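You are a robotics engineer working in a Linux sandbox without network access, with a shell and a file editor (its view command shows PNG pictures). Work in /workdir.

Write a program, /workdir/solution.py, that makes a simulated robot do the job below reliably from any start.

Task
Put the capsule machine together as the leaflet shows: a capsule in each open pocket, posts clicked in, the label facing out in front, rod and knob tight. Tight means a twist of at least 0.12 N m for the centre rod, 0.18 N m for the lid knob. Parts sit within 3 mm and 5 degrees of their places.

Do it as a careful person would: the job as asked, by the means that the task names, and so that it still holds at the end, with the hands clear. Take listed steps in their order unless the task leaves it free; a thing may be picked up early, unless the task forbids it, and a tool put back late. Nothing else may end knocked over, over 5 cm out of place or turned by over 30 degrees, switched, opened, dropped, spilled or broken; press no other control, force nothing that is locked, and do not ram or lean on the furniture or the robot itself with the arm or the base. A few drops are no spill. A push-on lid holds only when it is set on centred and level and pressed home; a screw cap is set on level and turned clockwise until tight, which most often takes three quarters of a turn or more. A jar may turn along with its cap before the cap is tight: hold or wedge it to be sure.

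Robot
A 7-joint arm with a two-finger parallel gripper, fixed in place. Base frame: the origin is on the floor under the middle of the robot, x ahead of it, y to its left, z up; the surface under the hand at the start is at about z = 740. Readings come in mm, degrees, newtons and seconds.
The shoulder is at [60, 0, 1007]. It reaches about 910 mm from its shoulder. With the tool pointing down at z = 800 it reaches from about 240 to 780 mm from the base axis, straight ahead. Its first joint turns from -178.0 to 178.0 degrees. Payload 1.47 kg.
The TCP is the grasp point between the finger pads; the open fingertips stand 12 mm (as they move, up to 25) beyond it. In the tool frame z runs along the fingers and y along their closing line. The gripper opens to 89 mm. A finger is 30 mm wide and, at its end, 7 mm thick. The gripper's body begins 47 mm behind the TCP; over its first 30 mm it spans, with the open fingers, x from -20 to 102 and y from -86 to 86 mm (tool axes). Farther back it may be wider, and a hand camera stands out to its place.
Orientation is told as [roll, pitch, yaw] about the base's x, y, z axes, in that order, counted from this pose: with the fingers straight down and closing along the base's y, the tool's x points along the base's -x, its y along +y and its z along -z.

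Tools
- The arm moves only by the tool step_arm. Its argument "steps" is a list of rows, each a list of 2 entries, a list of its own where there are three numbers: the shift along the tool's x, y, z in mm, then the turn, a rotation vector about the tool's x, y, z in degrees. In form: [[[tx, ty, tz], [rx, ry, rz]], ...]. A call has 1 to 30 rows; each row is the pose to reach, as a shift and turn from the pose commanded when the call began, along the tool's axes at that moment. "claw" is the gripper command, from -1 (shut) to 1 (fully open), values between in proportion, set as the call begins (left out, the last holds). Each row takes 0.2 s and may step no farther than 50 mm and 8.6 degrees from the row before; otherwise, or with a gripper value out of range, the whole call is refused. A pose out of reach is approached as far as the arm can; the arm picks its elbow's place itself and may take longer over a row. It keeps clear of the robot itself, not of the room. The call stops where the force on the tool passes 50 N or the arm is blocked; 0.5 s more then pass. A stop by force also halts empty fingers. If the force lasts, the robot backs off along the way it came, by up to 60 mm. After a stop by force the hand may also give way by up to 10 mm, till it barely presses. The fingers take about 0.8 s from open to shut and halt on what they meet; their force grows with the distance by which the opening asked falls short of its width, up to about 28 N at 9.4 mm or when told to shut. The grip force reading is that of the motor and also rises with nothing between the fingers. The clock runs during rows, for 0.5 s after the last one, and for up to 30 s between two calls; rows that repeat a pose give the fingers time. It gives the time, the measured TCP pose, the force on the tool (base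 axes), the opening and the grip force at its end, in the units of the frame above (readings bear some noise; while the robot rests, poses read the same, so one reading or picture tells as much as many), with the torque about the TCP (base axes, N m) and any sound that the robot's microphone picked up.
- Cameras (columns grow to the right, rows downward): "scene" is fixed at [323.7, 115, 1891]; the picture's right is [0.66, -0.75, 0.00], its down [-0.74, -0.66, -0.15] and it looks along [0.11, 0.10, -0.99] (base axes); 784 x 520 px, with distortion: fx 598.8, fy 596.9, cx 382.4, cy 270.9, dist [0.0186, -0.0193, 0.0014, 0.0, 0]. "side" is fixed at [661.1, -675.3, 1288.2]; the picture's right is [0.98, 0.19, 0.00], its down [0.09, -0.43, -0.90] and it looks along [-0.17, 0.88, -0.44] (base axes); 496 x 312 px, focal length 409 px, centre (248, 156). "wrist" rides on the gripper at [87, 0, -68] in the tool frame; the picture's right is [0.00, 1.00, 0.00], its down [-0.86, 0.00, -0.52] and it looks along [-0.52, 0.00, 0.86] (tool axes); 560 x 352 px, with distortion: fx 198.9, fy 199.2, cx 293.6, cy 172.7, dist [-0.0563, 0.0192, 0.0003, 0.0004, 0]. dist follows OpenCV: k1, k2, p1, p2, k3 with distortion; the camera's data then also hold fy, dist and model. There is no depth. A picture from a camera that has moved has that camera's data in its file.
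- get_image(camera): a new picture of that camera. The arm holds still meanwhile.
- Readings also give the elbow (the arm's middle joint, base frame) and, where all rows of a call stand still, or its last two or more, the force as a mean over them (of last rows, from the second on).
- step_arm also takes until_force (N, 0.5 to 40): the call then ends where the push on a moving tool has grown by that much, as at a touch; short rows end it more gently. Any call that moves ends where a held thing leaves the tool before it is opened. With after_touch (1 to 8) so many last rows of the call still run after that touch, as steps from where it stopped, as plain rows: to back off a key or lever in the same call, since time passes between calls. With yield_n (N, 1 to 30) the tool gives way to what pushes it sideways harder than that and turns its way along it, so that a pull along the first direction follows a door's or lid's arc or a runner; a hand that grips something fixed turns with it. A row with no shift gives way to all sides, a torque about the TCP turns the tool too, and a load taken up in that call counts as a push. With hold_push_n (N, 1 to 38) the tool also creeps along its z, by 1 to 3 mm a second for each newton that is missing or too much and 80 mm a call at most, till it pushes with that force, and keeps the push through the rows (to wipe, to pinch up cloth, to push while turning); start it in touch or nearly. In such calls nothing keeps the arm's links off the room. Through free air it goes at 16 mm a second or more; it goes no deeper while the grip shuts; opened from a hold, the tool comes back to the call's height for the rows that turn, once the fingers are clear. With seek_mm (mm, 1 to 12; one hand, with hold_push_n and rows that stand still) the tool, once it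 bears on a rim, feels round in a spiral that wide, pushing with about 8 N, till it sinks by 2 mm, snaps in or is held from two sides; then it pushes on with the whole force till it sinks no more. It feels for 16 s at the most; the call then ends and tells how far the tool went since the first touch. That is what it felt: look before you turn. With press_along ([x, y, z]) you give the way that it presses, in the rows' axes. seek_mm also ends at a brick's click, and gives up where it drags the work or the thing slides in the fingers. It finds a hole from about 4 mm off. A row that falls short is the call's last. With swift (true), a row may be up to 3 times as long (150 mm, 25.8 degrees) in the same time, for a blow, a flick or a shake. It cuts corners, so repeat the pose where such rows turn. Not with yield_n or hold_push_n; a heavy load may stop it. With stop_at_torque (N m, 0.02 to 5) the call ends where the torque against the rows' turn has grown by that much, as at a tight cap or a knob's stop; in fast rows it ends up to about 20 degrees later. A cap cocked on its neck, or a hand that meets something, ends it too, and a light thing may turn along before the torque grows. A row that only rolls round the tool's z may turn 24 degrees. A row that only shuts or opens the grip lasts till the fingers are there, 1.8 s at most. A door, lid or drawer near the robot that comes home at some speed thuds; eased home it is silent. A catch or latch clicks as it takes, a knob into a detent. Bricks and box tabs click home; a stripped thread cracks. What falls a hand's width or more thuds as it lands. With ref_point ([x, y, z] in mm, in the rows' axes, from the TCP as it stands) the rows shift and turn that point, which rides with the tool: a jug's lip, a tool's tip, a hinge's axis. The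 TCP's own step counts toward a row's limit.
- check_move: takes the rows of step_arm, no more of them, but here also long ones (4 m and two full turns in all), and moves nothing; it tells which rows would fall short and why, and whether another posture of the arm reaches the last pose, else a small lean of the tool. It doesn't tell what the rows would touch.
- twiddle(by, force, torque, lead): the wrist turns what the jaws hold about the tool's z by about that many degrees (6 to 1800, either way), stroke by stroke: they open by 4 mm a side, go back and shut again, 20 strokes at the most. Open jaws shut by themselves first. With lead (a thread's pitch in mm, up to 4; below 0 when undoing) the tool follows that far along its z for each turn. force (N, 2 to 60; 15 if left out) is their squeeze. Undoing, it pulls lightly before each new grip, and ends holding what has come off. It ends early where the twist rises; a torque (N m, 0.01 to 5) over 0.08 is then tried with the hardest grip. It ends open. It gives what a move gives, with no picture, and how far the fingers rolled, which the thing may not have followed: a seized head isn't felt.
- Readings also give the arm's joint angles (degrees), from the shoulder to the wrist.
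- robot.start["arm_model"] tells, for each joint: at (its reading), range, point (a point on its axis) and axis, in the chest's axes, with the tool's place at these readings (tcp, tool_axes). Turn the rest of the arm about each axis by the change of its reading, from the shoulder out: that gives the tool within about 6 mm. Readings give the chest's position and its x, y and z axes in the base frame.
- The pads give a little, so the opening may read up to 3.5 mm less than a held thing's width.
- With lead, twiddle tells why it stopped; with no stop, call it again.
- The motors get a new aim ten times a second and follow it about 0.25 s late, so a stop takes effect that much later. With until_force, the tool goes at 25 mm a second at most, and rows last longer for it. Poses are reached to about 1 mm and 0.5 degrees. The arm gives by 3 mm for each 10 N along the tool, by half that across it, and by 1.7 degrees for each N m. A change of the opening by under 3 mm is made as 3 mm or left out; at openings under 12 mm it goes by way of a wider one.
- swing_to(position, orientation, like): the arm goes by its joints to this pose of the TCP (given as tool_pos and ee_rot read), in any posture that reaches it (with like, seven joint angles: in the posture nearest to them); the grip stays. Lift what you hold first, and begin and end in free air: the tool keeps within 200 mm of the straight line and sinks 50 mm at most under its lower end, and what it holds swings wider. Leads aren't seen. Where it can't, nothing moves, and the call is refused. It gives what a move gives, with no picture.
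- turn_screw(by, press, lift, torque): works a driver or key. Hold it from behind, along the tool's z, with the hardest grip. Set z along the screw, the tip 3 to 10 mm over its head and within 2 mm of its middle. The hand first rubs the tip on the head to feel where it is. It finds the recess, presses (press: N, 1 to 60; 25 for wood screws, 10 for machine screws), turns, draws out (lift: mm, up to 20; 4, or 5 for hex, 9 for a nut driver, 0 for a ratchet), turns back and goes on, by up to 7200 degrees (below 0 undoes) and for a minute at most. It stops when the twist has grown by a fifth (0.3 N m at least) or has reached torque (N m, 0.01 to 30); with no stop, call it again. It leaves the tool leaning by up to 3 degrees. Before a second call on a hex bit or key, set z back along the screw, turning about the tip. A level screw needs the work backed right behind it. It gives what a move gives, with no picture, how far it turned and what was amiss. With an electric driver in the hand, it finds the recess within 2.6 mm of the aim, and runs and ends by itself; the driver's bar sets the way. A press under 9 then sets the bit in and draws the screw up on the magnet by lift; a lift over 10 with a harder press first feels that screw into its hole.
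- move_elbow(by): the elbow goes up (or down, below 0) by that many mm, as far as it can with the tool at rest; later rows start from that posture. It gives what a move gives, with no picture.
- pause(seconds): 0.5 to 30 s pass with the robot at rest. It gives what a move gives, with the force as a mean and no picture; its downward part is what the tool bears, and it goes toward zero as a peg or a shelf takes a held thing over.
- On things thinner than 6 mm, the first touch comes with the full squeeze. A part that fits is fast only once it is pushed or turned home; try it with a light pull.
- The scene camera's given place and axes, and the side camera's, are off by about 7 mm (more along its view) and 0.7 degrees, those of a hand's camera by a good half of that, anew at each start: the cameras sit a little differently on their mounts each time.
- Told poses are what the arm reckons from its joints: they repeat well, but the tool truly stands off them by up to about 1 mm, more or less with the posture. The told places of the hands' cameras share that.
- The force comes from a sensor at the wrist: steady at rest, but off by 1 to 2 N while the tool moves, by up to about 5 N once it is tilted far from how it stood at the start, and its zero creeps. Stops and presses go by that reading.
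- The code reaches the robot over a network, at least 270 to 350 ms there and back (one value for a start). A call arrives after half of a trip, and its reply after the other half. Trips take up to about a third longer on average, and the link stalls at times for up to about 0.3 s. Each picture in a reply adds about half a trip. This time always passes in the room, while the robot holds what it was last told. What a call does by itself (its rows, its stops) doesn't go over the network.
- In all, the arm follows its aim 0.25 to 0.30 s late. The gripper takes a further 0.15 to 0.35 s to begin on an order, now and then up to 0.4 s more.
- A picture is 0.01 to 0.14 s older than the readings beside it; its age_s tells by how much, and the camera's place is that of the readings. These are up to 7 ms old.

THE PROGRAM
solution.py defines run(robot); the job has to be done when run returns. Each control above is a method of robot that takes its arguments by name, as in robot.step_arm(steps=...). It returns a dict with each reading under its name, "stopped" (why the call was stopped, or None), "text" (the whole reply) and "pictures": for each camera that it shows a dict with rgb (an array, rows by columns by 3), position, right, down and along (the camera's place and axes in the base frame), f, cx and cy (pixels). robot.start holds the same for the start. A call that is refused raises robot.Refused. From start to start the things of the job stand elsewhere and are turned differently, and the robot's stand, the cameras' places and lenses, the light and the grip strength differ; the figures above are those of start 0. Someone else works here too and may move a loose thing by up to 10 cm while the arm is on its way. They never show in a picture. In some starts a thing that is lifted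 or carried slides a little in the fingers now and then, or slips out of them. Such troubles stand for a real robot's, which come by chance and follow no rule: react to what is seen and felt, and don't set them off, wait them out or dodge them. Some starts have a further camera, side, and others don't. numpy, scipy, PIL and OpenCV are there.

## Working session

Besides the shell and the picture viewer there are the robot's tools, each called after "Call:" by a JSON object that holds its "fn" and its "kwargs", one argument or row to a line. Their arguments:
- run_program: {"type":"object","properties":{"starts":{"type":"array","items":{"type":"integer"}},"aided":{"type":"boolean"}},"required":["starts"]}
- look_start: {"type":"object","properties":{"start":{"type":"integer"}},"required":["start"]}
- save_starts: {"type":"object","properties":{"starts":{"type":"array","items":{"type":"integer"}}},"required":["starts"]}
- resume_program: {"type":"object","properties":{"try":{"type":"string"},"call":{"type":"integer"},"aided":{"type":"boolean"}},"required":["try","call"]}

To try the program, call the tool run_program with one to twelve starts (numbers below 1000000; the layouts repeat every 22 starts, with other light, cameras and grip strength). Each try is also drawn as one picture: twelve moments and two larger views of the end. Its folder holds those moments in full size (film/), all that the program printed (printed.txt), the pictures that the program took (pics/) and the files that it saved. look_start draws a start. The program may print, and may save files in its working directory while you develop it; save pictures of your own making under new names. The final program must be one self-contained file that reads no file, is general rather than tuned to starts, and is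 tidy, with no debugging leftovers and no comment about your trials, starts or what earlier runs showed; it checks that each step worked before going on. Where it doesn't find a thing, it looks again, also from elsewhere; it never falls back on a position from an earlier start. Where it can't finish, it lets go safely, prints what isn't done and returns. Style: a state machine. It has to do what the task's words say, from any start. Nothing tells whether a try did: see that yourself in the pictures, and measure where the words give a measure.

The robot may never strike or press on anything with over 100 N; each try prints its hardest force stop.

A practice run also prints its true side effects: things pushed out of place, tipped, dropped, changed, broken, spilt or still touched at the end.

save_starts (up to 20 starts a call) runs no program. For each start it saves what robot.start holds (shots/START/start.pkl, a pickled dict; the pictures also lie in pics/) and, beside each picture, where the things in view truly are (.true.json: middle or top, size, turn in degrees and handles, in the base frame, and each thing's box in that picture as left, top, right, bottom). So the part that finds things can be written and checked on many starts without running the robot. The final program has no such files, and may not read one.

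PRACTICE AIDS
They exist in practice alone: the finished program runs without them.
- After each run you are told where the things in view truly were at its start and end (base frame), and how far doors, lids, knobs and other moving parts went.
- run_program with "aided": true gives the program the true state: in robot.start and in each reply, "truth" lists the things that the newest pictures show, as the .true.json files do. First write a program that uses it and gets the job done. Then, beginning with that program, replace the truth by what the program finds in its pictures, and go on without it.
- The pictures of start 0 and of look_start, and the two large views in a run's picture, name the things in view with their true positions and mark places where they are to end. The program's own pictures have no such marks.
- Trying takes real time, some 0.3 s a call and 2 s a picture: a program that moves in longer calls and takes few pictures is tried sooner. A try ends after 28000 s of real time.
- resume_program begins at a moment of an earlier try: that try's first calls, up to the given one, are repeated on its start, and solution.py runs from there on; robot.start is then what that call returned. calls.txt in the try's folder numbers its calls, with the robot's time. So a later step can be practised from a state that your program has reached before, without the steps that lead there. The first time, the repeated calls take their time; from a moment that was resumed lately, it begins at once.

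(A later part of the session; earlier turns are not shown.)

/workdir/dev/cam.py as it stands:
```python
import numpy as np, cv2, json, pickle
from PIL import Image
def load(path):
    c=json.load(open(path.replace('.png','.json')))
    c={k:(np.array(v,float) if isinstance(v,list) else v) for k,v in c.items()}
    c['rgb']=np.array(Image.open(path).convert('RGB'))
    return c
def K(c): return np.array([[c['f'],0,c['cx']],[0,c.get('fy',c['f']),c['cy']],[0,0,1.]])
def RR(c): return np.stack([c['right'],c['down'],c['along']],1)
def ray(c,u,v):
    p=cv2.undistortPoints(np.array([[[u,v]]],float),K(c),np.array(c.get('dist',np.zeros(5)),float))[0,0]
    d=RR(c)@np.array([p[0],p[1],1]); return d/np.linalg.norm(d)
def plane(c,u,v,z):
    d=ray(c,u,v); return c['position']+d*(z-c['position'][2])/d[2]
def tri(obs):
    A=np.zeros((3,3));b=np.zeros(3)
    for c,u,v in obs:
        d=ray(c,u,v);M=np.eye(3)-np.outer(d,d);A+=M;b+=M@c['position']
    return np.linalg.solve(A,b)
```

```bash
cd /workdir && sed -n 1010,1560p solution.py
```

```text
        model = start["arm_model"]
        chest, tool = np.eye(4), np.eye(4)
        chest[:3] = np.c_[np.transpose(start["chest axes"]), start["chest position"]]
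        tool[:3] = np.c_[np.transpose(model["tool_axes"]), model["tcp"]]
        self.tool = chest @ tool
        self.rest, self.limits = np.array(model["at"]), np.array(model["range"])
        self.points = carry(chest, model["point"])
        self.axes = unit(np.array(model["axis"]) @ chest[:3, :3].T)
        self.shoulder = self.points[0]

    def azimuth(self, point):
        return bearing(point - self.shoulder)

    def forward(self, joints):
        """Tool poses, and a point and the direction of each joint's axis."""
        turn, shift = np.tile(np.eye(3), (len(joints), 1, 1)), np.zeros((len(joints), 3))
        points, axes = [], []
        for point, axis, angles in zip(self.points, self.axes, (joints - self.rest).T):
            points.append(turn @ point + shift)
            axes.append(turn @ axis)
            turn = turn @ Rotation.from_rotvec(np.outer(angles, axis), degrees=True).as_matrix()
            shift = points[-1] - turn @ point
        poses = np.tile(np.eye(4), (len(joints), 1, 1))
        poses[:, :3, :3], poses[:, :3, 3] = turn, shift
        return poses @ self.tool, np.stack(points, 1), np.stack(axes, 1)

    def solve(self, poses, fold=170):
        """Joint angles with the elbow up, and how many degrees they keep from their limits."""
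        poses = np.array(poses)
        joints = np.tile([0.0, 20, 0, 100, 0, 60, 0], (len(poses), 1))
        joints[:, 0] = self.azimuth(poses[:, :3, 3] - 200 * poses[:, :3, 2])
        yaws = np.arctan2(-poses[:, 1, 0] - poses[:, 0, 1], poses[:, 1, 1] - poses[:, 0, 0])
        joints[:, 6] = (joints[:, 0] - np.degrees(yaws)) % 360 - 180
        free = [0, 1, 3, 4, 5, 6]
        for _ in range(25):
            now, points, axes = self.forward(joints)
            turn = Rotation.from_matrix(poses[:, :3, :3] @ now[:, :3, :3].transpose(0, 2, 1)).as_rotvec()
            miss = np.c_[(poses - now)[:, :3, 3] / 300, turn]
            if abs(miss).max() < 1e-3:
                break
            slopes = np.dstack([np.cross(axes, now[:, None, :3, 3] - points) / 300, axes])[:, free]
            stiffness = slopes @ slopes.transpose(0, 2, 1) + 1e-4 * np.eye(6)
            step = np.degrees(np.linalg.solve(stiffness, slopes @ miss[..., None])[..., 0])
            joints[:, free] += step / np.maximum(abs(step).max(1, keepdims=True) / 20, 1)
            joints[:, 3] = np.maximum(joints[:, 3], 28)
        joints[:, 6] = (joints[:, 6] + 180) % 360 - 180
        low, high = self.limits.T.copy()
        low[1], high[3] = -38, fold    # short of the robot's body
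        low[[3, 5]] = 33, 2            # and of a stretched elbow and wrist
        margin = np.minimum(joints - low, high - joints).min(1) - 2
        return joints, np.where(abs(miss).max(1) < 3e-3, margin, UNREACHED)

    def room(self, joints, things):
        """Distance from the wrist and the forearm to things and to the table."""
        _, points, axes = self.forward(joints)
        wrist, flange = points[:, 5], points[:, 6]
        middles = np.stack([*(wrist - k * axes[:, 4] for k in range(0, 300, 60)),
                            *(flange - k * axes[:, 6] for k in (0, 50, 100)),
                            *(wrist + k * axes[:, 5] for k in (-40, 40))], 1)
        return np.minimum(distance_to(middles, things), middles[..., 2] - TABLE).min(1) - 55


def joint_path(first, last):
    return np.linspace(first, last, int(abs((last - first) * [3, 2, 1, 2, 1, 1, 1]).max() / 7) + 2)


def room_for(points, tools, things):
    """For each tool pose, the distance from points that ride on it to things and to the table."""
    tools = np.array(tools)
    moved = points @ tools[:, :3, :3].transpose(0, 2, 1) + tools[:, None, :3, 3]
    return np.minimum(distance_to(moved, things, TRAVEL_ROOM + 5), moved[..., 2] - TABLE).min(1)


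class Arm:
    def __init__(self, robot):
        self.robot = robot
        self.kinematics = Kinematics(robot.start)
        self.gripped = 0.0    # the width of the part that is being carried
        self.sounds = ""
        self.is_wary = False    # things may not be where they are believed to be
        self.take_note(robot.start)
        self.aim = self.pose    # the commanded pose, from which rows count
        self.camera = Camera()
        self.camera.mount = inverse(self.pose) @ Picture(robot.start["pictures"]["wrist"], self.camera).told

    def take_note(self, reply):
        self.reply = reply
        self.pose = frame(*reply["tool_pos"], *reply["ee_rot"][::-1]) @ POINT_DOWN
        self.joints = np.array(reply["joint angles"])
        self.opening = reply["gripper_width"]
        self.stopped = reply["stopped"] or ""
        self.sounds += " ".join(line for line in reply["text"].splitlines() if line.startswith("heard"))
        if self.gripped and ("left the tool" in self.stopped or self.opening < 0.4 * self.gripped):
            self.gripped, self.aim = 0.0, self.pose
            raise Setback("it slipped out of the fingers")

    def picture(self):
        return Picture(self.robot.get_image(camera="wrist")["pictures"]["wrist"], self.camera, self.opening)

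    def follow(self, poses, opening=None, **options):
        """Goes through poses and tells whether it got to the last without being stopped."""
        if opening is not None:
            options["claw"] = float(np.clip(2 * opening / WIDE_OPEN - 1, -1, 1))
        for first in range(0, len(poses), 30):
            changes = [inverse(self.aim) @ pose for pose in poses[first:first + 30]]
            rows = [[change[:3, 3].round(3).tolist(), turn_of(change).round(3).tolist()] for change in changes]
            self.take_note(self.robot.step_arm(steps=rows, **options))
            self.aim = self.aim @ changes[-1]
            distance, angle = gap(self.aim, self.pose)
            if self.stopped or "hold_push_n" in options or distance > 5 or angle > 3:
                self.aim = self.pose
                return False
        return True

    def move(self, target, step=25.0, **options):
        return self.follow(between(self.aim, target, step, 6), **options)

    def set_jaws(self, opening):
        self.follow([self.aim], opening)

    def call(self, control, **arguments):
        self.take_note(getattr(self.robot, control)(**arguments))
        self.aim = self.pose

    def torque_about(self, axis):
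        """The torque on the tool about the upright line through a pose."""
        lever = (self.pose - axis)[:3, 3] / 1000
        return self.reply["moment"][2] + np.cross(lever, self.reply["ft_force"])[2]

    def swing(self, joints, target, leg=70):
        """Goes by the joints, in legs short enough to stay near the straight line."""
        legs = int(abs(joints[0] - self.joints[0]) // leg) + 1
        stations = np.linspace(self.joints, joints, legs + 1)[1:]
        for station, pose in zip(stations, [*self.kinematics.forward(stations)[0][:-1], target]):
            try:
                self.call("swing_to", position=pose[:3, 3].tolist(), orientation=angles_of(pose @ POINT_DOWN),
                          like=station.tolist())
            except self.robot.Refused:
                return False
            if self.stopped or gap(pose, self.pose)[0] > 8:
                return False
            self.aim = pose
        return True

    def glide(self, joints, target):
        """Goes the way of a swing, but gently, row by row."""
        first = self.posture_at(self.aim)
        poses = [*self.kinematics.forward(joint_path(first, joints))[0][1:-1], target]
        return self.follow([row for a, b in zip([self.aim, *poses], poses) for row in between(a, b, 35, 8)])

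    def lift_elbow(self):
        """Long runs of rows can leave the elbow low at one side, where the arm moves poorly."""
        usual, margin = self.kinematics.solve([self.pose])
        now, high = self.kinematics.forward(np.vstack([self.joints, usual]))[1][:, 3, 2]
        if margin[0] > UNREACHED and high > now + 15:
            self.call("move_elbow", by=high - now)

    def unwind(self):
        """Takes the usual posture, high up, where the arm has come round to one side."""
        if abs(self.joints[2]) > 25:
            self.rise_to(TABLE + 350)
            self.swing(self.kinematics.solve([self.aim])[0][0], self.aim, leg=360)

    def posture_at(self, pose):
        """Joint angles for a pose near the present one."""
        (joints,), (margin,) = self.kinematics.solve([pose])
        joints[6] += 360 * np.round((self.joints[6] - joints[6]) / 360)
        return joints if margin > UNREACHED and abs(joints - self.joints).max() < 75 else self.joints

    def raised(self, pose, level):
        """A pose lifted to a level and drawn in as far as the reach demands, with its joints."""
        inward = -heading(self.kinematics.azimuth(pose[:3, 3]))
        lift = max(level - pose[2, 3], 0)
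        poses = [shifted(pose, lift * UP + k * inward) for k in np.r_[0:lift + 11:10, -10:-60:-10]]
        joints, margin = self.kinematics.solve(poses)
        reached = margin > np.clip(self.kinematics.solve([pose])[1][0] - 2, UNREACHED, -1)
        first = np.argmax(reached)
        return (poses[first], joints[first]) if reached[first] else None

    def rise_to(self, level):
        higher = self.raised(self.aim, min(level, TABLE + 450))
        if higher:
            self.move(higher[0])
        self.lift_elbow()

    def travel(self, target, things, load=np.zeros((0, 3))):
        """Goes to a pose over the things, as low as leaves room for the arm, the hand and its load."""
        skin = hand(self.opening).skin
        points = np.vstack([skin, load])

        def is_free(riders, a, b, wanted):
            room = room_for(riders, [a, *between(a, b, 15, 5)], things)
            return room.min() > min(room[0], room[-1], wanted) - 1.5

        distance, angle = gap(self.aim, target)
        if distance < 120 and angle < 30 and is_free(points, self.aim, target, 15):
            near = abs(self.kinematics.solve([target])[0][0, 6] - self.joints[6]) < 90
            if near and self.move(target):
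                return
        start, end, last = self.aim, None, None
        for level in min(self.aim[2, 3], target[2, 3]) + np.arange(0, 450, 25):
            start = (self.raised(self.aim, level) or [start])[0]
            end, last = self.raised(target, level) or (end, last)
            if end is None:
                continue
            path = joint_path(self.posture_at(start), last)
            room = np.minimum(room_for(points, self.kinematics.forward(path)[0], things),
                              self.kinematics.room(path, things) + 15)
            wanted = min(room[0] - 2, TRAVEL_ROOM) if start[2, 3] > TABLE + 380 else TRAVEL_ROOM
            if room.min() > wanted and is_free(skin, end, target, 0):
                break
        else:
            self.rise_to(self.aim[2, 3] + 80)
            raise Setback("there is no free way for the arm")
        if gap(self.aim, start)[0] > 1 and not self.move(start, 35):
            raise Setback(f"the arm was stopped as it rose: {self.stopped}")
        usual, other = (self.glide, self.swing) if self.gripped else (self.swing, self.glide)
        if not usual(last, end) and ("force" in self.stopped or "blocked" in self.stopped or not other(last, end)):
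            raise Setback(f"the arm was stopped on its way: {self.stopped}")
        self.lift_elbow()
        care = {"until_force": 15} if self.is_wary else {}
        if gap(end, target)[0] > 0.1 and not self.move(target, **care):
            raise Setback(f"the arm was stopped as it came down: {self.stopped}")

    def viewpoint(self, point, distance, yaw, things, pitches=(0, 20, 40, 55, 70), unlike=()):
        """A free pose that aims the camera at a point, as near to a yaw as may be and unlike some pictures."""
        options = sorted(itertools.product(range(-180, 180, 15), pitches),
                         key=lambda option: abs(option[0]) + 0.8 * abs(option[1] - pitches[0]))
        sight = frame(*carry(self.camera.mount, [0, -0.1 * distance, distance]))
        points = hand(WIDE_OPEN).skin
        for rise in (0, 50, 100, 160):
            poses = [frame(*(point + rise * UP), yaw + turn, pitch) @ POINT_DOWN @ inverse(sight)
                     for turn, pitch in options]
            for pose, joints, margin in zip(poses, *self.kinematics.solve(poses)):
                if (margin > 3 and joints[3] < 158 and self.kinematics.room(joints[None], things)[0] > 20
                        and room_for(points, [pose], things)[0] > 20
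                        and (rise > 100 or all(gap(pose @ self.camera.mount, p.pose)[0] > 60 for p in unlike))):
                    return pose
        raise Setback("there is no place to look from")

    def look_at(self, point, distance, yaw, things, **options):
        self.travel(self.viewpoint(point, distance, yaw, things, **options), things)
        return self.picture()


# ---------------------------------------------------------------- choosing a grip

class Handling:
    """How a shape is gripped and set in."""

    def __init__(self, widths, floor, catches, holds=(), handle=(0, 0), draw=25, proud=0.0, torque=None):
        self.widths = widths      # the width between the jaws for each yaw of the hand, the best first
        self.floor = floor        # how low on the standing part the fingertips go
        self.catches = catches    # heights over its place at which it may catch on a rim
        self.holds = holds        # pose and width of further grips, for when it lies awkwardly
        self.handle = handle      # where on it the fingers meet
        self.draw = draw          # how far it is first lifted straight up
        self.proud = proud        # how high it stands before it is clicked or screwed home
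        self.torque = torque      # the twist, in N m, from which on it is tight


HANDLING = {
    DRAWER: Handling({0: 6, 90: 31.6}, 52, (90, 84, 6),
                     [(frame(z=62), 6), (frame(z=60, yaw=90), 31.6), (frame(z=18, yaw=90), 38.4)]),
    MECHANISM: Handling({0: 28.6, 180: 28.6}, 41, (58, 50),
                        [(frame(0, 2, 45), 28.6), (frame(0, 2, 7), 28.6), (frame(0, 0, 32, 90), 59),
                         (frame(0, -10, 35, 90), 60)], handle=(0, 2)),
    DECK: Handling({yaw: 20 for yaw in range(0, 360, 90)}, 8, (6,),
                   [(frame(yaw=yaw) @ frame(0, -50, 2.5, roll=90), 5) for yaw in range(0, 360, 90)]),
    WHEEL: Handling({0: 29}, 13, (23, 5), [(frame(0, -48, 5.1, roll=90), 10.2)]),
    BRUSH: Handling({90: 6, 270: 6, 0: 35.4, 180: 35.4}, 22, (13,),
                    [(frame(2, 0, 30), 35.4), (frame(0, 0, 17.7, 90), 37.8), (frame(12, 50, 7), 13),
                     (frame(12, -50, 7), 13)], handle=(2, 0)),
    CAPSULE: Handling({0: 29.5}, 13.5, (10,), [(frame(z=z), 29.5 if z > 18 else 31) for z in (8, 12, 16, 19)]),
    ROD: Handling({0: 7.5}, 132, (52, 45, 37), [(frame(z=92), 7), (frame(z=71), 22)],
                  draw=44, proud=6.3, torque=0.12),
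    POST: Handling({0: 18}, 86, (12,), [(frame(z=z), 18) for z in (95, 60, 35)], proud=2.0),
    PANE: Handling({0: 3, 180: 3}, 75, (100,),
                   [(frame(x, 0, z), 3) for x, z in [(0, 88), (-50, 88), (50, 88), *oblong(56, 12, y=44)]]),
    LID: Handling({yaw: 38 for yaw in range(0, 180, 36)}, 13.5, (38, 7)),
    KNOB: Handling({0: 28}, 4, (12.4,), [(frame(z=z), 28) for z in (17, 8)], proud=4.4, torque=0.18),
}


class Grip:
    """The hand at a hold on a part, with the point of the pads that lies aside and inset from their tip."""

    def __init__(self, shape, hold, width, aside=0.0, inset=0.0, cost=0.0):
        self.width, self.cost = width, cost
        self.wide, self.loose = (width + 11 + 3 * (width > 4), max(width + 7, 14)) if width else (0, 0)
        self.pinch = frame(aside, 0, tip_length(width) - inset)
        self.tool = hold @ POINT_DOWN @ inverse(self.pinch)
        points = carry(inverse(self.tool), shape.skin)
        self.depth = tip_length(width) - points[abs(points[:, 0]) < 25, 2].min()


@lru_cache(maxsize=None)
def grips(shape):
    """All grips that keep the hand clear of the part itself, the most trusted first."""
    handling, found = HANDLING[shape], []
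    inset = min(15, (shape.height - handling.floor) / 2)
    tilts = [0] if shape is CAPSULE else range(-60, 61, 5)
    for tilt, (yaw, width) in itertools.product(tilts, handling.widths.items()):
        aside = (15 - inset) * min(1, abs(tilt) / 25)    # a leaning finger holds with its lower corner
        height = handling.floor + heading(abs(tilt)) @ [inset, 15 - aside, 0]
        cost = 0.15 * abs(tilt) + 2 * (tilt != 0) + 4 * (width != next(iter(handling.widths.values())))
        hold = frame(*handling.handle, height, yaw, tilt)
        found.append(Grip(shape, hold, width, -np.sign(tilt) * aside, inset, cost))
    for (hold, width), turn, tilt, (aside, inset) in itertools.product(
            handling.holds, (0, 180), range(-135, 136, 15), [(0, 13), (0, 7), (0, 3), (-9, 6), (9, 6)]):
        if not turn or shape in (MECHANISM, DECK, WHEEL, BRUSH, PANE):
            cost = 12 + 0.05 * abs(tilt) + 0.2 * abs(aside) - 0.3 * inset + 8 * (inset < 5)
            found.append(Grip(shape, hold @ frame(yaw=turn, pitch=tilt), width, aside, inset, cost))
    clear = [grip for grip in found if shape.distance(carry(grip.tool, hand(grip.wide).skin)).min() > 0.3
             and hand(grip.width + 2).distance(carry(inverse(grip.tool), shape.skin)).min() > 0]
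    return sorted(clear, key=lambda grip: grip.cost)


def look_alikes(pose, symmetry):
    if not symmetry and tilt_of(pose) > 3:    # start a round thing from where its y axis is level
        pose = pose @ frame(yaw=np.degrees(np.arctan2(pose[2, 1], pose[2, 0])))
    return [pose @ frame(yaw=turn) for turn in np.arange(0, 360, 360 / (symmetry or 24))]


def best_station(kinematics, poses, grip, opening, rise, things):
    """Of a part's poses, the one that leaves most room to the hand as it holds, lifts and backs off."""
    best = -np.inf, None
    points = np.vstack([hand(opening).skin, hand(grip.width).skin[::3]])
    tools = np.array(poses) @ grip.tool
    poses = np.array(poses)[(tools[:, 2, :3] @ points.T).min(1) + tools[:, 2, 3] > TABLE + 0.5]
    if not len(poses):
        return best
    paths = np.stack([*(frame(z=k * rise) @ poses @ grip.tool for k in (0, 0.5, 1)),
                      *(poses @ grip.tool @ frame(z=-k * (grip.depth + 20)) for k in (0.3, 0.6, 1))], 1)
    joints, margins = kinematics.solve(paths.reshape(-1, 4, 4))
    for pose, path, angles, margin in zip(poses, paths, joints.reshape(-1, 6, 7), margins.reshape(-1, 6)):
        if margin.min() < -1.5 or np.ptp(angles[:, 6]) > 90:
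            continue
        ease = np.interp(margin.min(), [-1.5, 3, 20], [-6, 0.5, 4]) - 0.005 * abs(angles[0, 6])
        if ease + 8 > best[0] and room_for(points, path[:1], things)[0] > 0.5:
            room = min(room_for(points, path, things).min(), kinematics.room(angles, things).min() - 15, 8)
            if room > 0.5 and ease + room_worth(room) > best[0]:
                best = ease + room_worth(room), pose
    return best


def room_worth(room):
    return np.interp(room, [0, 2, 8], [-4, 4, 8])


def choose_grip(kinematics, shape, options, sources, targets, rise, things):
    """Of some grips, the one that serves best at both ends, with its source and target."""
    best = -np.inf, None
    for grip in options:
        if best[1] and grip.cost > min(best[1][0].cost + 10, 24 - best[0]):
            break
        taking, source = best_station(kinematics, sources, grip, grip.wide, HANDLING[shape].draw, things)
        if taking + 12 - grip.cost > best[0]:
            giving, target = best_station(kinematics, targets, grip, grip.loose, rise, things)
            if taking + giving - grip.cost > best[0]:
                best = taking + giving - grip.cost, (grip, source, target)
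    return best[1]


def free_spots(table, shoulder, things, near, count=3):
    """Points on the table with much room round them, in easy reach and not far from a point."""
    grid = table_grid(table, 25, 80)
    room = distance_to(grid + 10 * UP, things, 130)
    reach = np.linalg.norm((grid - shoulder)[:, :2], axis=1)
    worth = room - 0.08 * np.linalg.norm(grid - near, axis=1) - 0.5 * np.maximum(abs(reach - 560) - 70, 0)
    spots = []
    for _ in range(count):
        spots.append(grid[worth.argmax()])
        worth[np.linalg.norm(grid - spots[-1], axis=1) < 100] = -np.inf
    return spots


def laid_on(shape, point, attitude):
    """The pose in which a part with this attitude rests on a point."""
    points = carry(attitude, shape.skin)
    return shifted(attitude, point - [*points[:, :2].mean(0), points[:, 2].min()])


def flattened(shape, pose, things):
    """The nearest pose in which a part rests level on one of its sides."""
    side = max((*pose[:3, :3].T, *-pose[:3, :3].T), key=lambda axis: axis[2])
    attitude = twist([0, 0, 0, *Rotation.align_vectors([UP], [side])[0].as_rotvec(degrees=True)]) @ pose
    if shape in LYING_PITCH and abs(attitude[2, 2]) < 0.5:
        attitude = frame(yaw=bearing(pose[:3, 2]), pitch=LYING_PITCH[shape])
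    return laid_on(shape, grounded([carry(pose, shape.skin).mean(0)], things)[0], attitude)


def fingertips_on(shape):
    """The shut fingers set on a part's top, upright or leaning on one corner."""
    return [Grip(shape, frame(0, 0, shape.height, yaw, tilt), 0, -15 * np.sign(tilt))
            for tilt in sorted(range(-40, 41, 5), key=abs) for yaw in (0, 180)]


# ---------------------------------------------------------------- sliding a part
# A pane that lies flat is wider than the jaws open. So it is slid part way over the table's edge,
# where one pad gets under it and tips it up about its foot till both fingers get round it.

LEDGE = 21.0    # how far the pane's middle stays within the table's edge
RAISING_LEAN = 45.0
RAISING_WAY = [(116, 15), (112, -7), (88, -8.5), (83, 10)]    # distance and elevation of the lower pad's tip


def ledges(table, shoulder):
    """Points along the table's near edge for the middle of a pane that overhangs it."""
    a, b = min(table_sides(table), key=lambda side: np.linalg.norm(sum(side) / 2 - shoulder[:2]))
    return [carry(frame(*point, TABLE, bearing(b - a)), [0, LEDGE - inside(table, point), 0])
            for point in np.linspace(a, b, 35)[4:-4]]


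class Raising:
    """How a pane that lies over the table's edge is tipped up, and how much play that leaves the arm."""
    opening = 34.0

    def __init__(self, kinematics, table, flat, grip, things):
        pivot = frame(*flat[:2, 3], TABLE, bearing(flat[:3, 2]) + 90)
        left, right = (inside(table, carry(pivot, [x, -PANE.height, 0])) for x in (-48, 48))
        self.grip, self.play = grip, -min(left, right) - 15
        self.pane = pivot @ frame(z=1.5, roll=RAISING_LEAN) @ frame(yaw=180 * (flat[2, 1] < 0))
        tool = self.pane @ grip.tool
        pad = carry(tool, [0, -np.sign(tool[2, 1]) * self.opening / 2, tip_length(self.opening)])
        aside = np.clip(left - right, -48, 48)    # toward the corner that overhangs more
        self.way = [shifted(tool, carry(pivot @ frame(roll=-elevation), [aside, -distance, 0]) - pad)
                    for distance, elevation in RAISING_WAY] + [shifted(tool, aside * pivot[:3, 0])]
        if self.play > 0:
            joints, margins = kinematics.solve([*self.way, tool, tool @ frame(z=-45)])
            points = np.vstack([carry(pose, hand(self.opening).skin) for pose in self.way])
            self.play = min(margins.min(), kinematics.room(joints, things).min() - 15, 90 - np.ptp(joints[:, 6]),
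                            distance_to(points, things, 40).min() - 10,
                            *(-2 * inside(table, point) for point in points[points[:, 2] < TABLE + 4]))


class Righting:
    """The same for a pane that leans on something: it is pushed upright by the very top of its back."""
    opening = 20.0

    def __init__(self, leaning, grip, things):
        self.grip, self.pane = grip, frame(*leaning[:3, 3], yaw_of(leaning))
        turning = np.array([leaning, *between(leaning, self.pane, 1, 4)]) @ frame(z=grip.depth - 5) @ grip.tool
        self.way = [turning[0] @ frame(z=-25), *turning, self.pane @ grip.tool]
        self.play = room_for(hand(self.opening).skin, self.way, [t for t in things if t[0] is not PANE]).min()


def roomy_routes(table, kinematics, things, skin, start, ends):
    """For each of ends, the cost and the route that leave most room to a flat part, the hand and the arm."""
    grid = np.vstack([start, *ends, table_grid(table, 20, 25)])
    points = grid[:, None] + thinned(skin, 100) - start
    points[..., 2] = TABLE + 3
    reach = np.linalg.norm((grid - kinematics.shoulder)[:, :2], axis=1)
    joints = kinematics.solve([frame(*point) @ POINT_DOWN for point in grid])[0]
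    room = np.min([distance_to(points, things, 25).min(1), [inside(table, point) / 2 for point in grid],
                   distance_to(grid + 120 * UP, things) - 45, kinematics.room(joints, things),
                   (reach - 240) / 2, (780 - reach) / 2], 0)
    steps = cdist(grid[:, :2], grid[:, :2])
    weights = (steps < 46) * (steps + 1) * (1 + (np.maximum(25 - room, 0) / 8) ** 4)
    costs, before = dijkstra(weights, indices=0, return_predecessors=True)
    routes = [[index + 1] for index in range(len(ends))]
    for route in routes:
        while before[route[0]] >= 0:
            route.insert(0, before[route[0]])
    return sorted(((costs[route[-1]], grid[route]) for route in routes), key=lambda option: option[0])


def sliding_moves(route, turn=0.0):
    """Moves that take a part along a route and turn it at the end. As it turns it goes round in small
    circles, since the table then holds it back less."""
    corners = [frame(*point[:2]) for point in route]
    corners += [frame(*(route[-1] + 12 * heading(15 * yaw))[:2], yaw=yaw)
                for yaw in np.linspace(0, turn, int(abs(turn) / 2.5))]
    way = [pose for a, b in zip(corners, corners[1:]) for pose in between(a, b, 12, 5)]
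    return np.array([corners[0], *way]) @ inverse(corners[0])


def pressing_way(kinematics, moves, point, opening, things):
    """Tool poses that keep the fingertips on a point of a sliding part, for as many of its moves as may be."""
    best = -np.inf, []
    for tilt, yaw in itertools.product((0, 25, -25, 45, -45), range(0, 360, 30 if opening else 15)):
        tools = moves @ frame(*point, yaw, tilt) @ POINT_DOWN @ frame(15 * np.sign(tilt), 0, -tip_length(opening))
        joints, margins = kinematics.solve(tools, fold=180)
        if margins[:5].min() < 0:
            continue
        room = np.minimum(room_for(hand(opening).skin, frame(z=10) @ tools, things),
                          kinematics.room(joints, things) - 12)
        is_free = (margins > 0) & (room > np.clip(room[0] - 1, 2, 10))
        count = np.argmin([*is_free & (abs(np.diff(joints[:, 6], prepend=joints[0, 6])) < 90), False])
        worth = count - 0.2 * abs(tilt) + 0.5 * min(room[0], 12) + 0.2 * min(margins[0], 10)
        best = (worth, tools[:count]) if count >= min(len(moves), 5) and worth > best[0] else best
    return best[1]


def hindrance(skin, moves, things):
    """How many of a sliding part's moves lead through things, tall ones above all."""
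    points, total = np.array([carry(move, thinned(skin, 80)) for move in moves]), 0
    for height, weight in ((3, 1), (28, 5)):
        points[..., 2] = TABLE + height
        total += weight * (distance_to(points, things, 5).min(1) < 3).sum()
    return total


# ---------------------------------------------------------------- the parts and where they are

DECK_TOP = 99.0
THREAD_PITCH = 1.0
GLIMPSED = 0.33    # the least quality of a fit that is worth a closer look
SEEN = 0.45        # that counts where a thing is expected
SURE = 0.6         # and where it is not


class Part:
    def __init__(self, name, shape, place=None, slot=None, base=None, symmetry=None):
        self.name, self.shape = name, shape
        self.place = place    # where it belongs, in the body's frame
        self.seat = place     # where it was seen to sit, in the body's frame
        self.slot = slot      # where it waits, in the rack's frame
        self.base = base      # the part with some play that it goes onto
        self.symmetry = shape.symmetry if symmetry is None else symmetry
        self.pose = None      # in the base frame, while it is not in the machine
        self.seated = False
        self.done = False


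def leaflet_order():
    deck = Part("deck plate", DECK, frame(z=DECK_TOP - 5))
    wheel = Part("capsule wheel", WHEEL, frame(z=DECK_TOP), base=deck)
    rod = Part("centre rod", ROD, frame(z=71), ROD_SLOT, base=deck)
    return [
        Part("coin drawer", DRAWER, frame(-32, -12, 10)),
        Part("coin mechanism", MECHANISM, frame(-30, -72.6, 42)),
        deck,
        wheel,
        Part("brush plate", BRUSH, frame(38, 0, DECK_TOP), base=deck),
        *[Part(f"capsule {i}", CAPSULE, frame(*POCKETS[i], DECK_TOP), base=wheel) for i in (1, 2, 3)],
        rod,
        *[Part(f"post {i + 1}", POST, frame(*SOCKETS[i], 88), POST_SLOTS[i]) for i in range(4)],
        Part("front pane", PANE, frame(0, -71, 100), PANE_SLOTS[0], symmetry=1),
        *[Part(f"plain pane {i}", PANE, frame(yaw=90 * i) @ frame(0, -71, 100), PANE_SLOTS[i])
          for i in (1, 2, 3)],
        Part("lid", LID, frame(z=193), symmetry=2),
        Part("lid knob", KNOB, frame(z=218.6), base=rod),
    ]


def slot_rises(shape):
    return range(0, 33 if shape is ROD else 1, 4)


def stands_on_table(pose):
```

```bash
cd /workdir && cat dev/debug.py; cat dev/build.py; cat dev/ed.py; head -c 1500 runs/037_start184/calls.txt; echo; cat runs/037_start184/pics/765_wrist.json
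```

```text
# ---- debug
import pickle,re,time,traceback,base64,zlib
SHAPES={k:v for k,v in list(globals().items()) if isinstance(v,Shape)}
NAME={id(v):k for k,v in SHAPES.items()}
class Spy:
    def __init__(s,robot): s.r=robot; s.n=0; s.clock=0; s.start=robot.start; s.Refused=robot.Refused
    def __getattr__(s,k):
        def f(**kw):
            s.n+=1; r=getattr(s.r,k)(**kw); s.truth=r.get('truth'); s.clock=r.get('clock',s.clock)
            if k!='get_image':
                TRACE.append(f"{s.n} {k} { {a:(b if a!='steps' else (len(b),b[-1])) for a,b in kw.items() if a not in('like','position','orientation')} } -> t {r.get('clock')} {r.get('tool_pos')} {r.get('ee_rot')} F {r.get('ft_force')} M {r.get('moment')} w {r.get('gripper_width')} q {r.get('joint angles')} {extra(r)}")
                if 'heard' in r['text'] or (r['stopped'] and 'as was asked' not in r['stopped']): log('  ! '+k+' '+extra(r))
            return r
        return f
TRACE=[];SPY=None;EV=[]
def extra(r):
    skip=('clock','tool_pos','ee_rot','ft_force','moment','gripper_','joint angles','elbow','chest','joints allow')
    return ' | '.join(l for l in r['text'].split('\n') if not l.startswith(skip)).replace('the force on the tool changed by as much as was asked','TOUCH').replace("; the commanded pose now lies on the row's line, as far along as the tool got",'')
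def show(p):
    e=angles_of(p)
    return '['+' '.join(f'{v:.1f}' for v in p[:3,3])+' / '+' '.join(f'{v:.1f}' for v in e)+']'
def overlay(p,fits,k=2):
    im=cv2.resize(np.clip(p.rgb*125,0,255).astype(np.uint8),None,fx=k,fy=k,interpolation=cv2.INTER_CUBIC)
    for (sh,pose),c in zip(fits,itertools.cycle([(0,255,0),(0,255,255),(255,0,255)])):
        pts=visible_edges(p,sh,pose)[0];px=p.project(carry(pose,pts));px=px[p.lookup(p.clear,px)>0]
        for u,v in (px+.5)*k-.5: im[int(round(v)),int(round(u))]=c
    return im
def log(s,pictures=(),fits=()):
    LOG.append(f'{SPY.n}@{SPY.clock:.0f} {s}'.replace('np.float64','').replace('np.float32',''))
    for p in pictures:
        n=getattr(p,'n',0)
        cv2.imwrite(f'o{n:03d}_{s.split()[0]}.jpg',overlay(p,fits)[...,::-1],[1,93,cv2.IMWRITE_JPEG_SAMPLING_FACTOR,cv2.IMWRITE_JPEG_SAMPLING_FACTOR_444])
        EV.append(dict(n=n,tag=s.split()[0],part=JOB.part and JOB.part.name,told=p.told,opening=p.opening,mount=p.camera.mount,corr=p.camera.correction,fits=[(NAME.get(id(a)),b) for a,b in fits],things=[(NAME.get(id(a)),b) for a,b in JOB.scene.things(JOB.part)],held=getattr(JOB,'held',None),parts=[{k:v for k,v in vars(q).items() if k not in('shape','base')} for q in JOB.scene.everything],last_seen=JOB.last_seen,table=JOB.scene.table,truth=getattr(p,'truth',None),pinch=getattr(getattr(JOB,'grip',None),'pinch',None)))
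_pic=Arm.picture
def _p(s):
    p=_pic(s);p.n=SPY.n;p.truth=SPY.truth;return p
Arm.picture=_p
def checkpoint(job):
    sc=job.scene
    st=dict(parts=[{k:v for k,v in vars(p).items() if k not in('shape','base')} for p in sc.everything],table=sc.table,kin=vars(job.arm.kinematics),cam=vars(job.arm.camera),aim=job.arm.aim,reply={k:v for k,v in job.arm.reply.items() if k not in('pictures','truth')},n=SPY.n)
    pickle.dump(st,open(f'cp{SPY.n:03d}.pkl','wb'))
    if ONLY is not None: sc.parts.sort(key=lambda p: not any(o in p.name for o in ONLY))
    nxt=next((p for p in sc.parts if not p.done),None)
    if ONLY is not None and nxt and not any(o in nxt.name for o in ONLY): raise StopIteration
_fin=Job.finish
def _finish(s):
    if SKIP and s.part is not None and s.part.shape not in (DECK,WHEEL,ROD,LID):
        log('SKIPPED '+s.part.name);s.part.seated=False;return s.next_part
    return _fin(s)
Job.finish=_finish
def debug_run(robot):
    global SPY,JOB
    SPY=Spy(robot);t0=time.process_time()
    try:
        if RESUME:
            st=pickle.loads(zlib.decompress(base64.b64decode(RESUME)));SPY.n=st['n']
            SPY.start=SPY.get_image(camera='scene')
            def init(a,robot):
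                a.robot=robot;a.gripped=0.0;a.sounds='';a.kinematics=Kinematics.__new__(Kinematics);vars(a.kinematics).update(st['kin']);a.camera=Camera();vars(a.camera).update(st['cam']);a.take_note(robot.pause(seconds=0.5));a.aim=st['aim'] if gap(st['aim'],a.pose)[0]<2 else a.pose
            Arm.__init__=init
            JOB=Job(SPY);JOB.scene.table=st['table'] if 'table' in st else st['job']['table']
            for p in JOB.scene.everything:
                d=[d for d in st['parts'] if d['name']==p.name][0];vars(p).update({k:v for k,v in d.items() if k not in('place','symmetry')})
                if d.get('fitted'): p.seated=p.done=True
            JOB.survey=JOB.next_part
        else: JOB=Job(SPY)
        JOB.run()
    except StopIteration: pass
    except Exception: LOG.append(traceback.format_exc());_print(LOG[-1])
    print(f'END calls {SPY.n} clock {SPY.clock:.0f} cpu {time.process_time()-t0:.0f}')
    open('trace.txt','w').write('\n'.join(TRACE));open('log.txt','w').write('\n'.join(LOG));pickle.dump(EV,open('ev.pkl','wb'))
LOG=[];_print=print
def print(s): LOG.append(s);_print(s[:110])
# build.py [final] [only=a,b] [resume=path]
import sys,glob,base64,zlib
A=dict((a.split('=')+[1])[:2] for a in sys.argv[1:])
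s='\n\n\n'.join(open(f).read().strip('\n') for f in sorted(glob.glob('/workdir/dev/src/*.py')))+'\n'
if 'final' in A: s=''.join(l for l in s.splitlines(True) if not l.rstrip().endswith('#D'))
else:
    s+=open('/workdir/dev/debug.py').read()+f"ONLY={A['only'].split(',') if 'only' in A else None}\nRESUME={base64.b64encode(zlib.compress(open(A['resume'],'rb').read())) if 'resume' in A else None}\n"
    s+=f"SKIP={'skip' in A}\n"+(f"PATIENCE={A['skip']}\n" if 'skip' in A else '')
    if 'add' in A: s+=open(A['add']).read()
compile(s,'solution.py','exec');open('/workdir/solution.py','w').write(s);print(len(s.splitlines()),'lines')
import glob
def rep(a,b,cnt=1):
    hits=[f for f in glob.glob('/workdir/dev/src/*.py') if a in open(f).read()]
    assert len(hits)==1,(hits,a)
    s=open(hits[0]).read();assert s.count(a)==cnt,(s.count(a),a);open(hits[0],'w').write(s.replace(a,b))
def repdef(name,new):
    import re
    pat=re.compile(r'^( *)(def|class) '+name+r'\b.*\n(?:(?:\1 +.*)?\n)*',re.M)
    hits=[f for f in glob.glob('/workdir/dev/src/*.py') if pat.search(open(f).read())]
    assert len(hits)==1,(hits,name)
    s=open(hits[0]).read();assert len(pat.findall(s))==1,name;m=pat.search(s)
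    open(hits[0],'w').write(s[:m.start()]+(new.strip('\n')+('\n\n' if m.group(1) else '\n\n\n') if new else '')+s[m.end():])
1 2.8 s swing_to
2 3.1 s get_image
3 5.2 s swing_to
4 5.5 s get_image
5 7.7 s swing_to
6 8.0 s get_image
7 13.4 s swing_to
8 13.8 s get_image
9 16.9 s swing_to
10 17.2 s get_image
11 20.5 s swing_to
12 20.8 s get_image
13 23.5 s swing_to
14 23.8 s get_image
15 30.7 s swing_to
16 31.0 s get_image
17 33.1 s step_arm
18 34.4 s step_arm
19 37.0 s step_arm
20 38.5 s step_arm
21 40.0 s step_arm
22 41.7 s step_arm
23 45.9 s step_arm
24 47.4 s step_arm
25 49.4 s step_arm
26 51.5 s step_arm
27 53.9 s swing_to
28 54.2 s get_image
29 56.9 s swing_to
30 57.2 s get_image
31 59.1 s swing_to
32 59.5 s get_image
33 64.7 s swing_to
34 65.0 s get_image
35 68.5 s swing_to
36 68.8 s get_image
37 73.0 s swing_to
38 73.3 s get_image
39 79.5 s swing_to
40 79.8 s get_image
41 81.9 s step_arm
42 83.2 s step_arm
43 85.6 s step_arm
44 87.8 s step_arm
45 89.2 s step_arm
46 91.2 s step_arm
47 95.1 s step_arm
48 96.3 s step_arm
49 96.7 s get_image
50 98.5 s step_arm
51 105.4 s step_arm
52 106.8 s step_arm
53 108.5 s step_arm
54 110.4 s step_arm
55 110.7 s get_image
56 113.7 s swing_to
57 115.5 s step_arm
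58 115.9 s get_image
59 118.0 s step_arm
60 119.2 s step_arm
61 121.7 s step_arm
62 123.3 s step_arm
63 124.7 s step_arm
64 126.6 s step_arm
65 129.4 s step_arm
66 130.7 s step_arm
67 131.0 s get_image
68 133.1 s step_arm
69 136.0 s step_arm
70 137.2 s step_arm
71 138.9 s step_arm
72 140.2 s step_arm
73 141.9 s step_arm
74 143.1 s step_arm
75 145.1 s step_arm
76 146.3 s step_arm
77 148.9 s step_arm
78 150
{"position": [530.1, 63.6, 1179.6], "right": [0.1356, -0.9907, -0.0021], "down": [-0.9901, -0.1354, -0.0362], "along": [0.0356, 0.007, -0.9994], "f": 198.9, "cx": 293.6, "cy": 172.7, "fy": 199.2, "dist": [-0.0563, 0.0192, 0.0003, 0.0004, 0], "model": "radial", "age_s": 0.024}
```

```bash
cd /workdir && mkdir -p keep && for s in 174 177 184; do cp -r runs/037_start$s keep/ ; done; du -sh keep runs/037_start175; df -h /workdir | tail -1; nproc; sed -n 585,615p runs/037_start184/calls.txt | tr '\n' ';'; echo; ls runs/037_start184/pics | grep png | tr '\n' ' ' | sed 's/_wrist.png//g'; cat dev/mont.py; cat dev/lib0.py | head -40; cat dev/ev.py
```

```text
178M	keep
24M	runs/037_start175
/dev/vda        252G  4.9G   77G   6% /
2
585 1304.0 s step_arm;586 1307.0 s step_arm;587 1308.6 s step_arm;588 1309.9 s step_arm;589 1311.4 s step_arm;590 1313.0 s step_arm;591 1314.3 s step_arm;592 1315.8 s step_arm;593 1317.4 s step_arm;594 1318.7 s step_arm;595 1320.2 s step_arm;596 1321.8 s step_arm;597 1323.1 s step_arm;598 1325.6 s step_arm;599 1326.8 s step_arm;600 1328.4 s step_arm;601 1330.3 s step_arm;602 1331.5 s step_arm;603 1333.0 s step_arm;604 1336.8 s step_arm;605 1338.4 s step_arm;606 1340.2 s step_arm;607 1342.1 s step_arm;608 1342.4 s get_image;609 1345.3 s swing_to;610 1345.7 s get_image;611 1347.7 s swing_to;612 1348.1 s get_image;613 1350.8 s swing_to;614 1351.2 s get_image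;615 1372.3 s swing_to;
000_scene.png 000_side.png 000 002 005 007 010 012 015 017 020 035 038 040 043 045 048 051 063 070 074 085 102 104 116 118 120 123 125 127 130 140 147 149 151 164 171 175 185 191 193 203 210 214 223 230 232 234 244 257 286 288 298 350 356 371 373 383 389 403 405 416 418 420 422 424 427 429 431 440 446 464 466 475 482 497 499 512 519 527 529 531 533 545 552 561 563 575 582 591 593 605 612 621 631 640 664 666 668 671 673 675 677 679 681 683 686 688 690 692 694 696 698 700 702 705 707 709 711 713 715 717 719 721 723 725 728 730 732 734 736 738 740 742 744 746 749 751 753 755 757 759 761 763 765 import sys,numpy as np
from PIL import Image
def mont(files,cols,scale,out='/workdir/m.png'):
    ims=[Image.open(f).convert('RGB') if isinstance(f,str) else Image.fromarray(f) for f in files]
    ims=[i.resize((int(i.width*scale),int(i.height*scale)),Image.LANCZOS) for i in ims]
    w=max(i.width for i in ims);h=max(i.height for i in ims)
    rows=(len(ims)+cols-1)//cols
    M=Image.new('RGB',(w*cols,h*rows))
    for k,i in enumerate(ims): M.paste(i,(k%cols*w,k//cols*h))
    M.save(out)
if __name__=='__main__': mont(sys.argv[3:],int(sys.argv[1]),float(sys.argv[2]))
import numpy as np, cv2, pickle, time
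from scipy.spatial.transform import Rotation as Rot
R0=np.diag([-1.,1,-1])
def rot(r,p,y): return Rot.from_euler('xyz',[r,p,y],degrees=True).as_matrix()@R0
def rpy(R): return Rot.from_matrix(R@R0).as_euler('xyz',degrees=True)
class Arm:
    def __init__(s,robot):
        s.r=robot; s.last=robot.start; s.sync()
    def sync(s):
        s.p=np.array(s.last['tool_pos']); s.R=rot(*s.last['ee_rot'])
    def go(s,p=None,R=None,step=45,ang=8,**kw):
        p=s.p if p is None else np.array(p,float); R=s.R if R is None else R
        rv=Rot.from_matrix(s.R.T@R).as_rotvec(degrees=True)
        n=max(1,int(np.ceil(max(np.linalg.norm(p-s.p)/step,np.linalg.norm(rv)/ang))))
        p0,Ra=s.p,s.R
        poses=[(p0+(p-p0)*i/n,Ra@Rot.from_rotvec(rv*i/n,degrees=True).as_matrix()) for i in range(1,n+1)]
        for k in range(0,n,30):
            ch=poses[k:k+30]
            rows=[[(s.R.T@(q-s.p)).tolist(),Rot.from_matrix(s.R.T@Q).as_rotvec(degrees=True).tolist()] for q,Q in ch]
            s.last=s.r.step_arm(steps=rows,**kw)
            s.p,s.R=ch[-1]
            if s.last['stopped']:
                print('STOP',s.last['stopped']); s.sync(); break
            if np.linalg.norm(np.array(s.last['tool_pos'])-s.p)>4 or np.degrees(Rot.from_matrix(s.R.T@rot(*s.last['ee_rot'])).magnitude())>2:
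                print('SHORT',s.p,rpy(s.R),s.last['text']); s.sync(); break
        return s.last
    def swing(s,p,R,**kw):
        s.last=s.r.swing_to(position=list(map(float,p)),orientation=rpy(R).tolist(),**kw); s.p=np.array(p,float); s.R=R
        return s.last
class Kin:
    def __init__(s,start):
        m=start['arm_model']; s.m=m; s.base=np.array(start['chest position']); s.lim=np.array(m['range'])
    def fk(s,q):
        m=s.m;R=np.eye(3);t=np.zeros(3);pts=[];axs=[]
        for a,p,ax,qi in zip(m['at'],m['point'],m['axis'],q):
            p=np.array(p);ax=np.array(ax)/np.linalg.norm(ax)
            pts.append(R@p+t);axs.append(R@ax)
            Q=cv2.Rodrigues(ax*np.radians(qi-a))[0]
            t=t+R@(p-Q@p);R=R@Q
        return R@np.array(m['tcp'])+t+s.base,R@np.array(m['tool_axes']).T,np.array(pts)+s.base,np.array(axs)
import glob,sys,json,time,pickle
exec('\n'.join(open(f).read() for f in sorted(glob.glob('/workdir/dev/src/*.py'))))
exec(open('/workdir/dev/debug.py').read())
print=_print
def log(s,*a): print(s)
from cam import load
from mont import mont
np.set_printoptions(precision=2,suppress=True,linewidth=200)
class Run:
    def __init__(s,name):
        s.d=glob.glob(f'/workdir/runs/{name}' if '_' in name else f'/workdir/runs/{name}_*')[0];s.ev=pickle.load(open(s.d+'/ev.pkl','rb'))
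        s.files=sorted(glob.glob(s.d+'/pics/*wrist.png'));s.pos=np.array([json.load(open(f[:-3]+'json'))['position'] for f in s.files])
        s.cam=Camera(s.ev[0]['mount']);s.cam.correction=s.ev[-1]['corr']
    def e(s,n): return [e for e in s.ev if e['n']==n][-1]
    def pic(s,n):
        e=s.e(n);i=np.linalg.norm(s.pos-e['told'][:3,3],axis=1).argmin();return Picture(load(s.files[i]),s.cam,e['opening'])
    def raw(s,i,o=88.8): return Picture(load(s.files[i]),s.cam,o)
    def things(s,n): return [(SHAPES[a],b) for a,b in s.e(n)['things']]
    def cp(s,i=0): return {p['name']:p for p in pickle.load(open(sorted(glob.glob(s.d+'/cp*.pkl'))[i],'rb'))['parts']}
def ortho(p,pose,x0,x1,y0,y1,k=6):
    X,Y=np.meshgrid(np.arange(x0,x1,1/k),np.arange(y1,y0,-1/k));px=p.project(carry(pose,np.dstack([X,Y,0*X]))).astype(np.float32)
    im=np.clip(cv2.remap(p.rgb,px[...,0],px[...,1],cv2.INTER_CUBIC)*125,0,255).astype(np.uint8)
    for x in range(-200,200,10):
        for y in range(-200,300,10):
            if x0<x<x1 and y0<y<y1: cv2.circle(im,(int((x-x0)*k),int((y1-y)*k)),2 if x%50==0 and y%50==0 else 1,(255,0,255),-1)
    return im
def job_at(r,n):
    """a Job without robot, in the state of event n"""
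    e=r.e(n);cps=sorted(glob.glob(r.d+'/cp*.pkl'),key=lambda f:int(f.split('cp')[-1][:-4]))
    st=pickle.load(open([f for f in cps if int(f.split('cp')[-1][:-4])<n][-1],'rb'))
    j=Job.__new__(Job);j.scene=sc=Scene();j.arm=a=Arm.__new__(Arm);a.kinematics=Kinematics.__new__(Kinematics);vars(a.kinematics).update(st['kin']);a.camera=r.cam
    sc.table=e['table'];j.random=np.random.default_rng(0);j.decoys=[];j.setbacks=j.mishaps=0;j.misfit=False
    for p in sc.everything:
        d=[d for d in (e.get('parts') or st['parts']) if d['name']==p.name][0];vars(p).update({k:v for k,v in d.items() if k not in('place','symmetry')})
    sc.fixtures+=[(SURROUNDINGS,frame(*(a_+b)/2,TABLE,bearing(b-a_)-90)) for a_,b in table_sides(sc.table)[:2]]
    j.part=[p for p in sc.parts if p.name==e['part']][0]
    if 'parts' not in e:
        L=[p for p in sc.everything if p.pose is not None and p is not j.part]
        if len(L)==len(e['things']):
            for p,(a_,b) in zip(L,e['things']): p.pose=b
    return j
def group(r,n,tag):
    """pictures logged with one log line"""
    i=[k for k,e in enumerate(r.ev) if e['n']==n and e['tag']==tag][0];ns=[n]
    while i>0 and r.ev[i-1]['tag']==tag and len(ns)<{'search':6,'confirm':3}.get(tag,2) and abs(r.ev[i-1]['n']-ns[0])<7: i-=1;ns.insert(0,r.ev[i]['n'])
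    return [r.pic(k) for k in ns]
```

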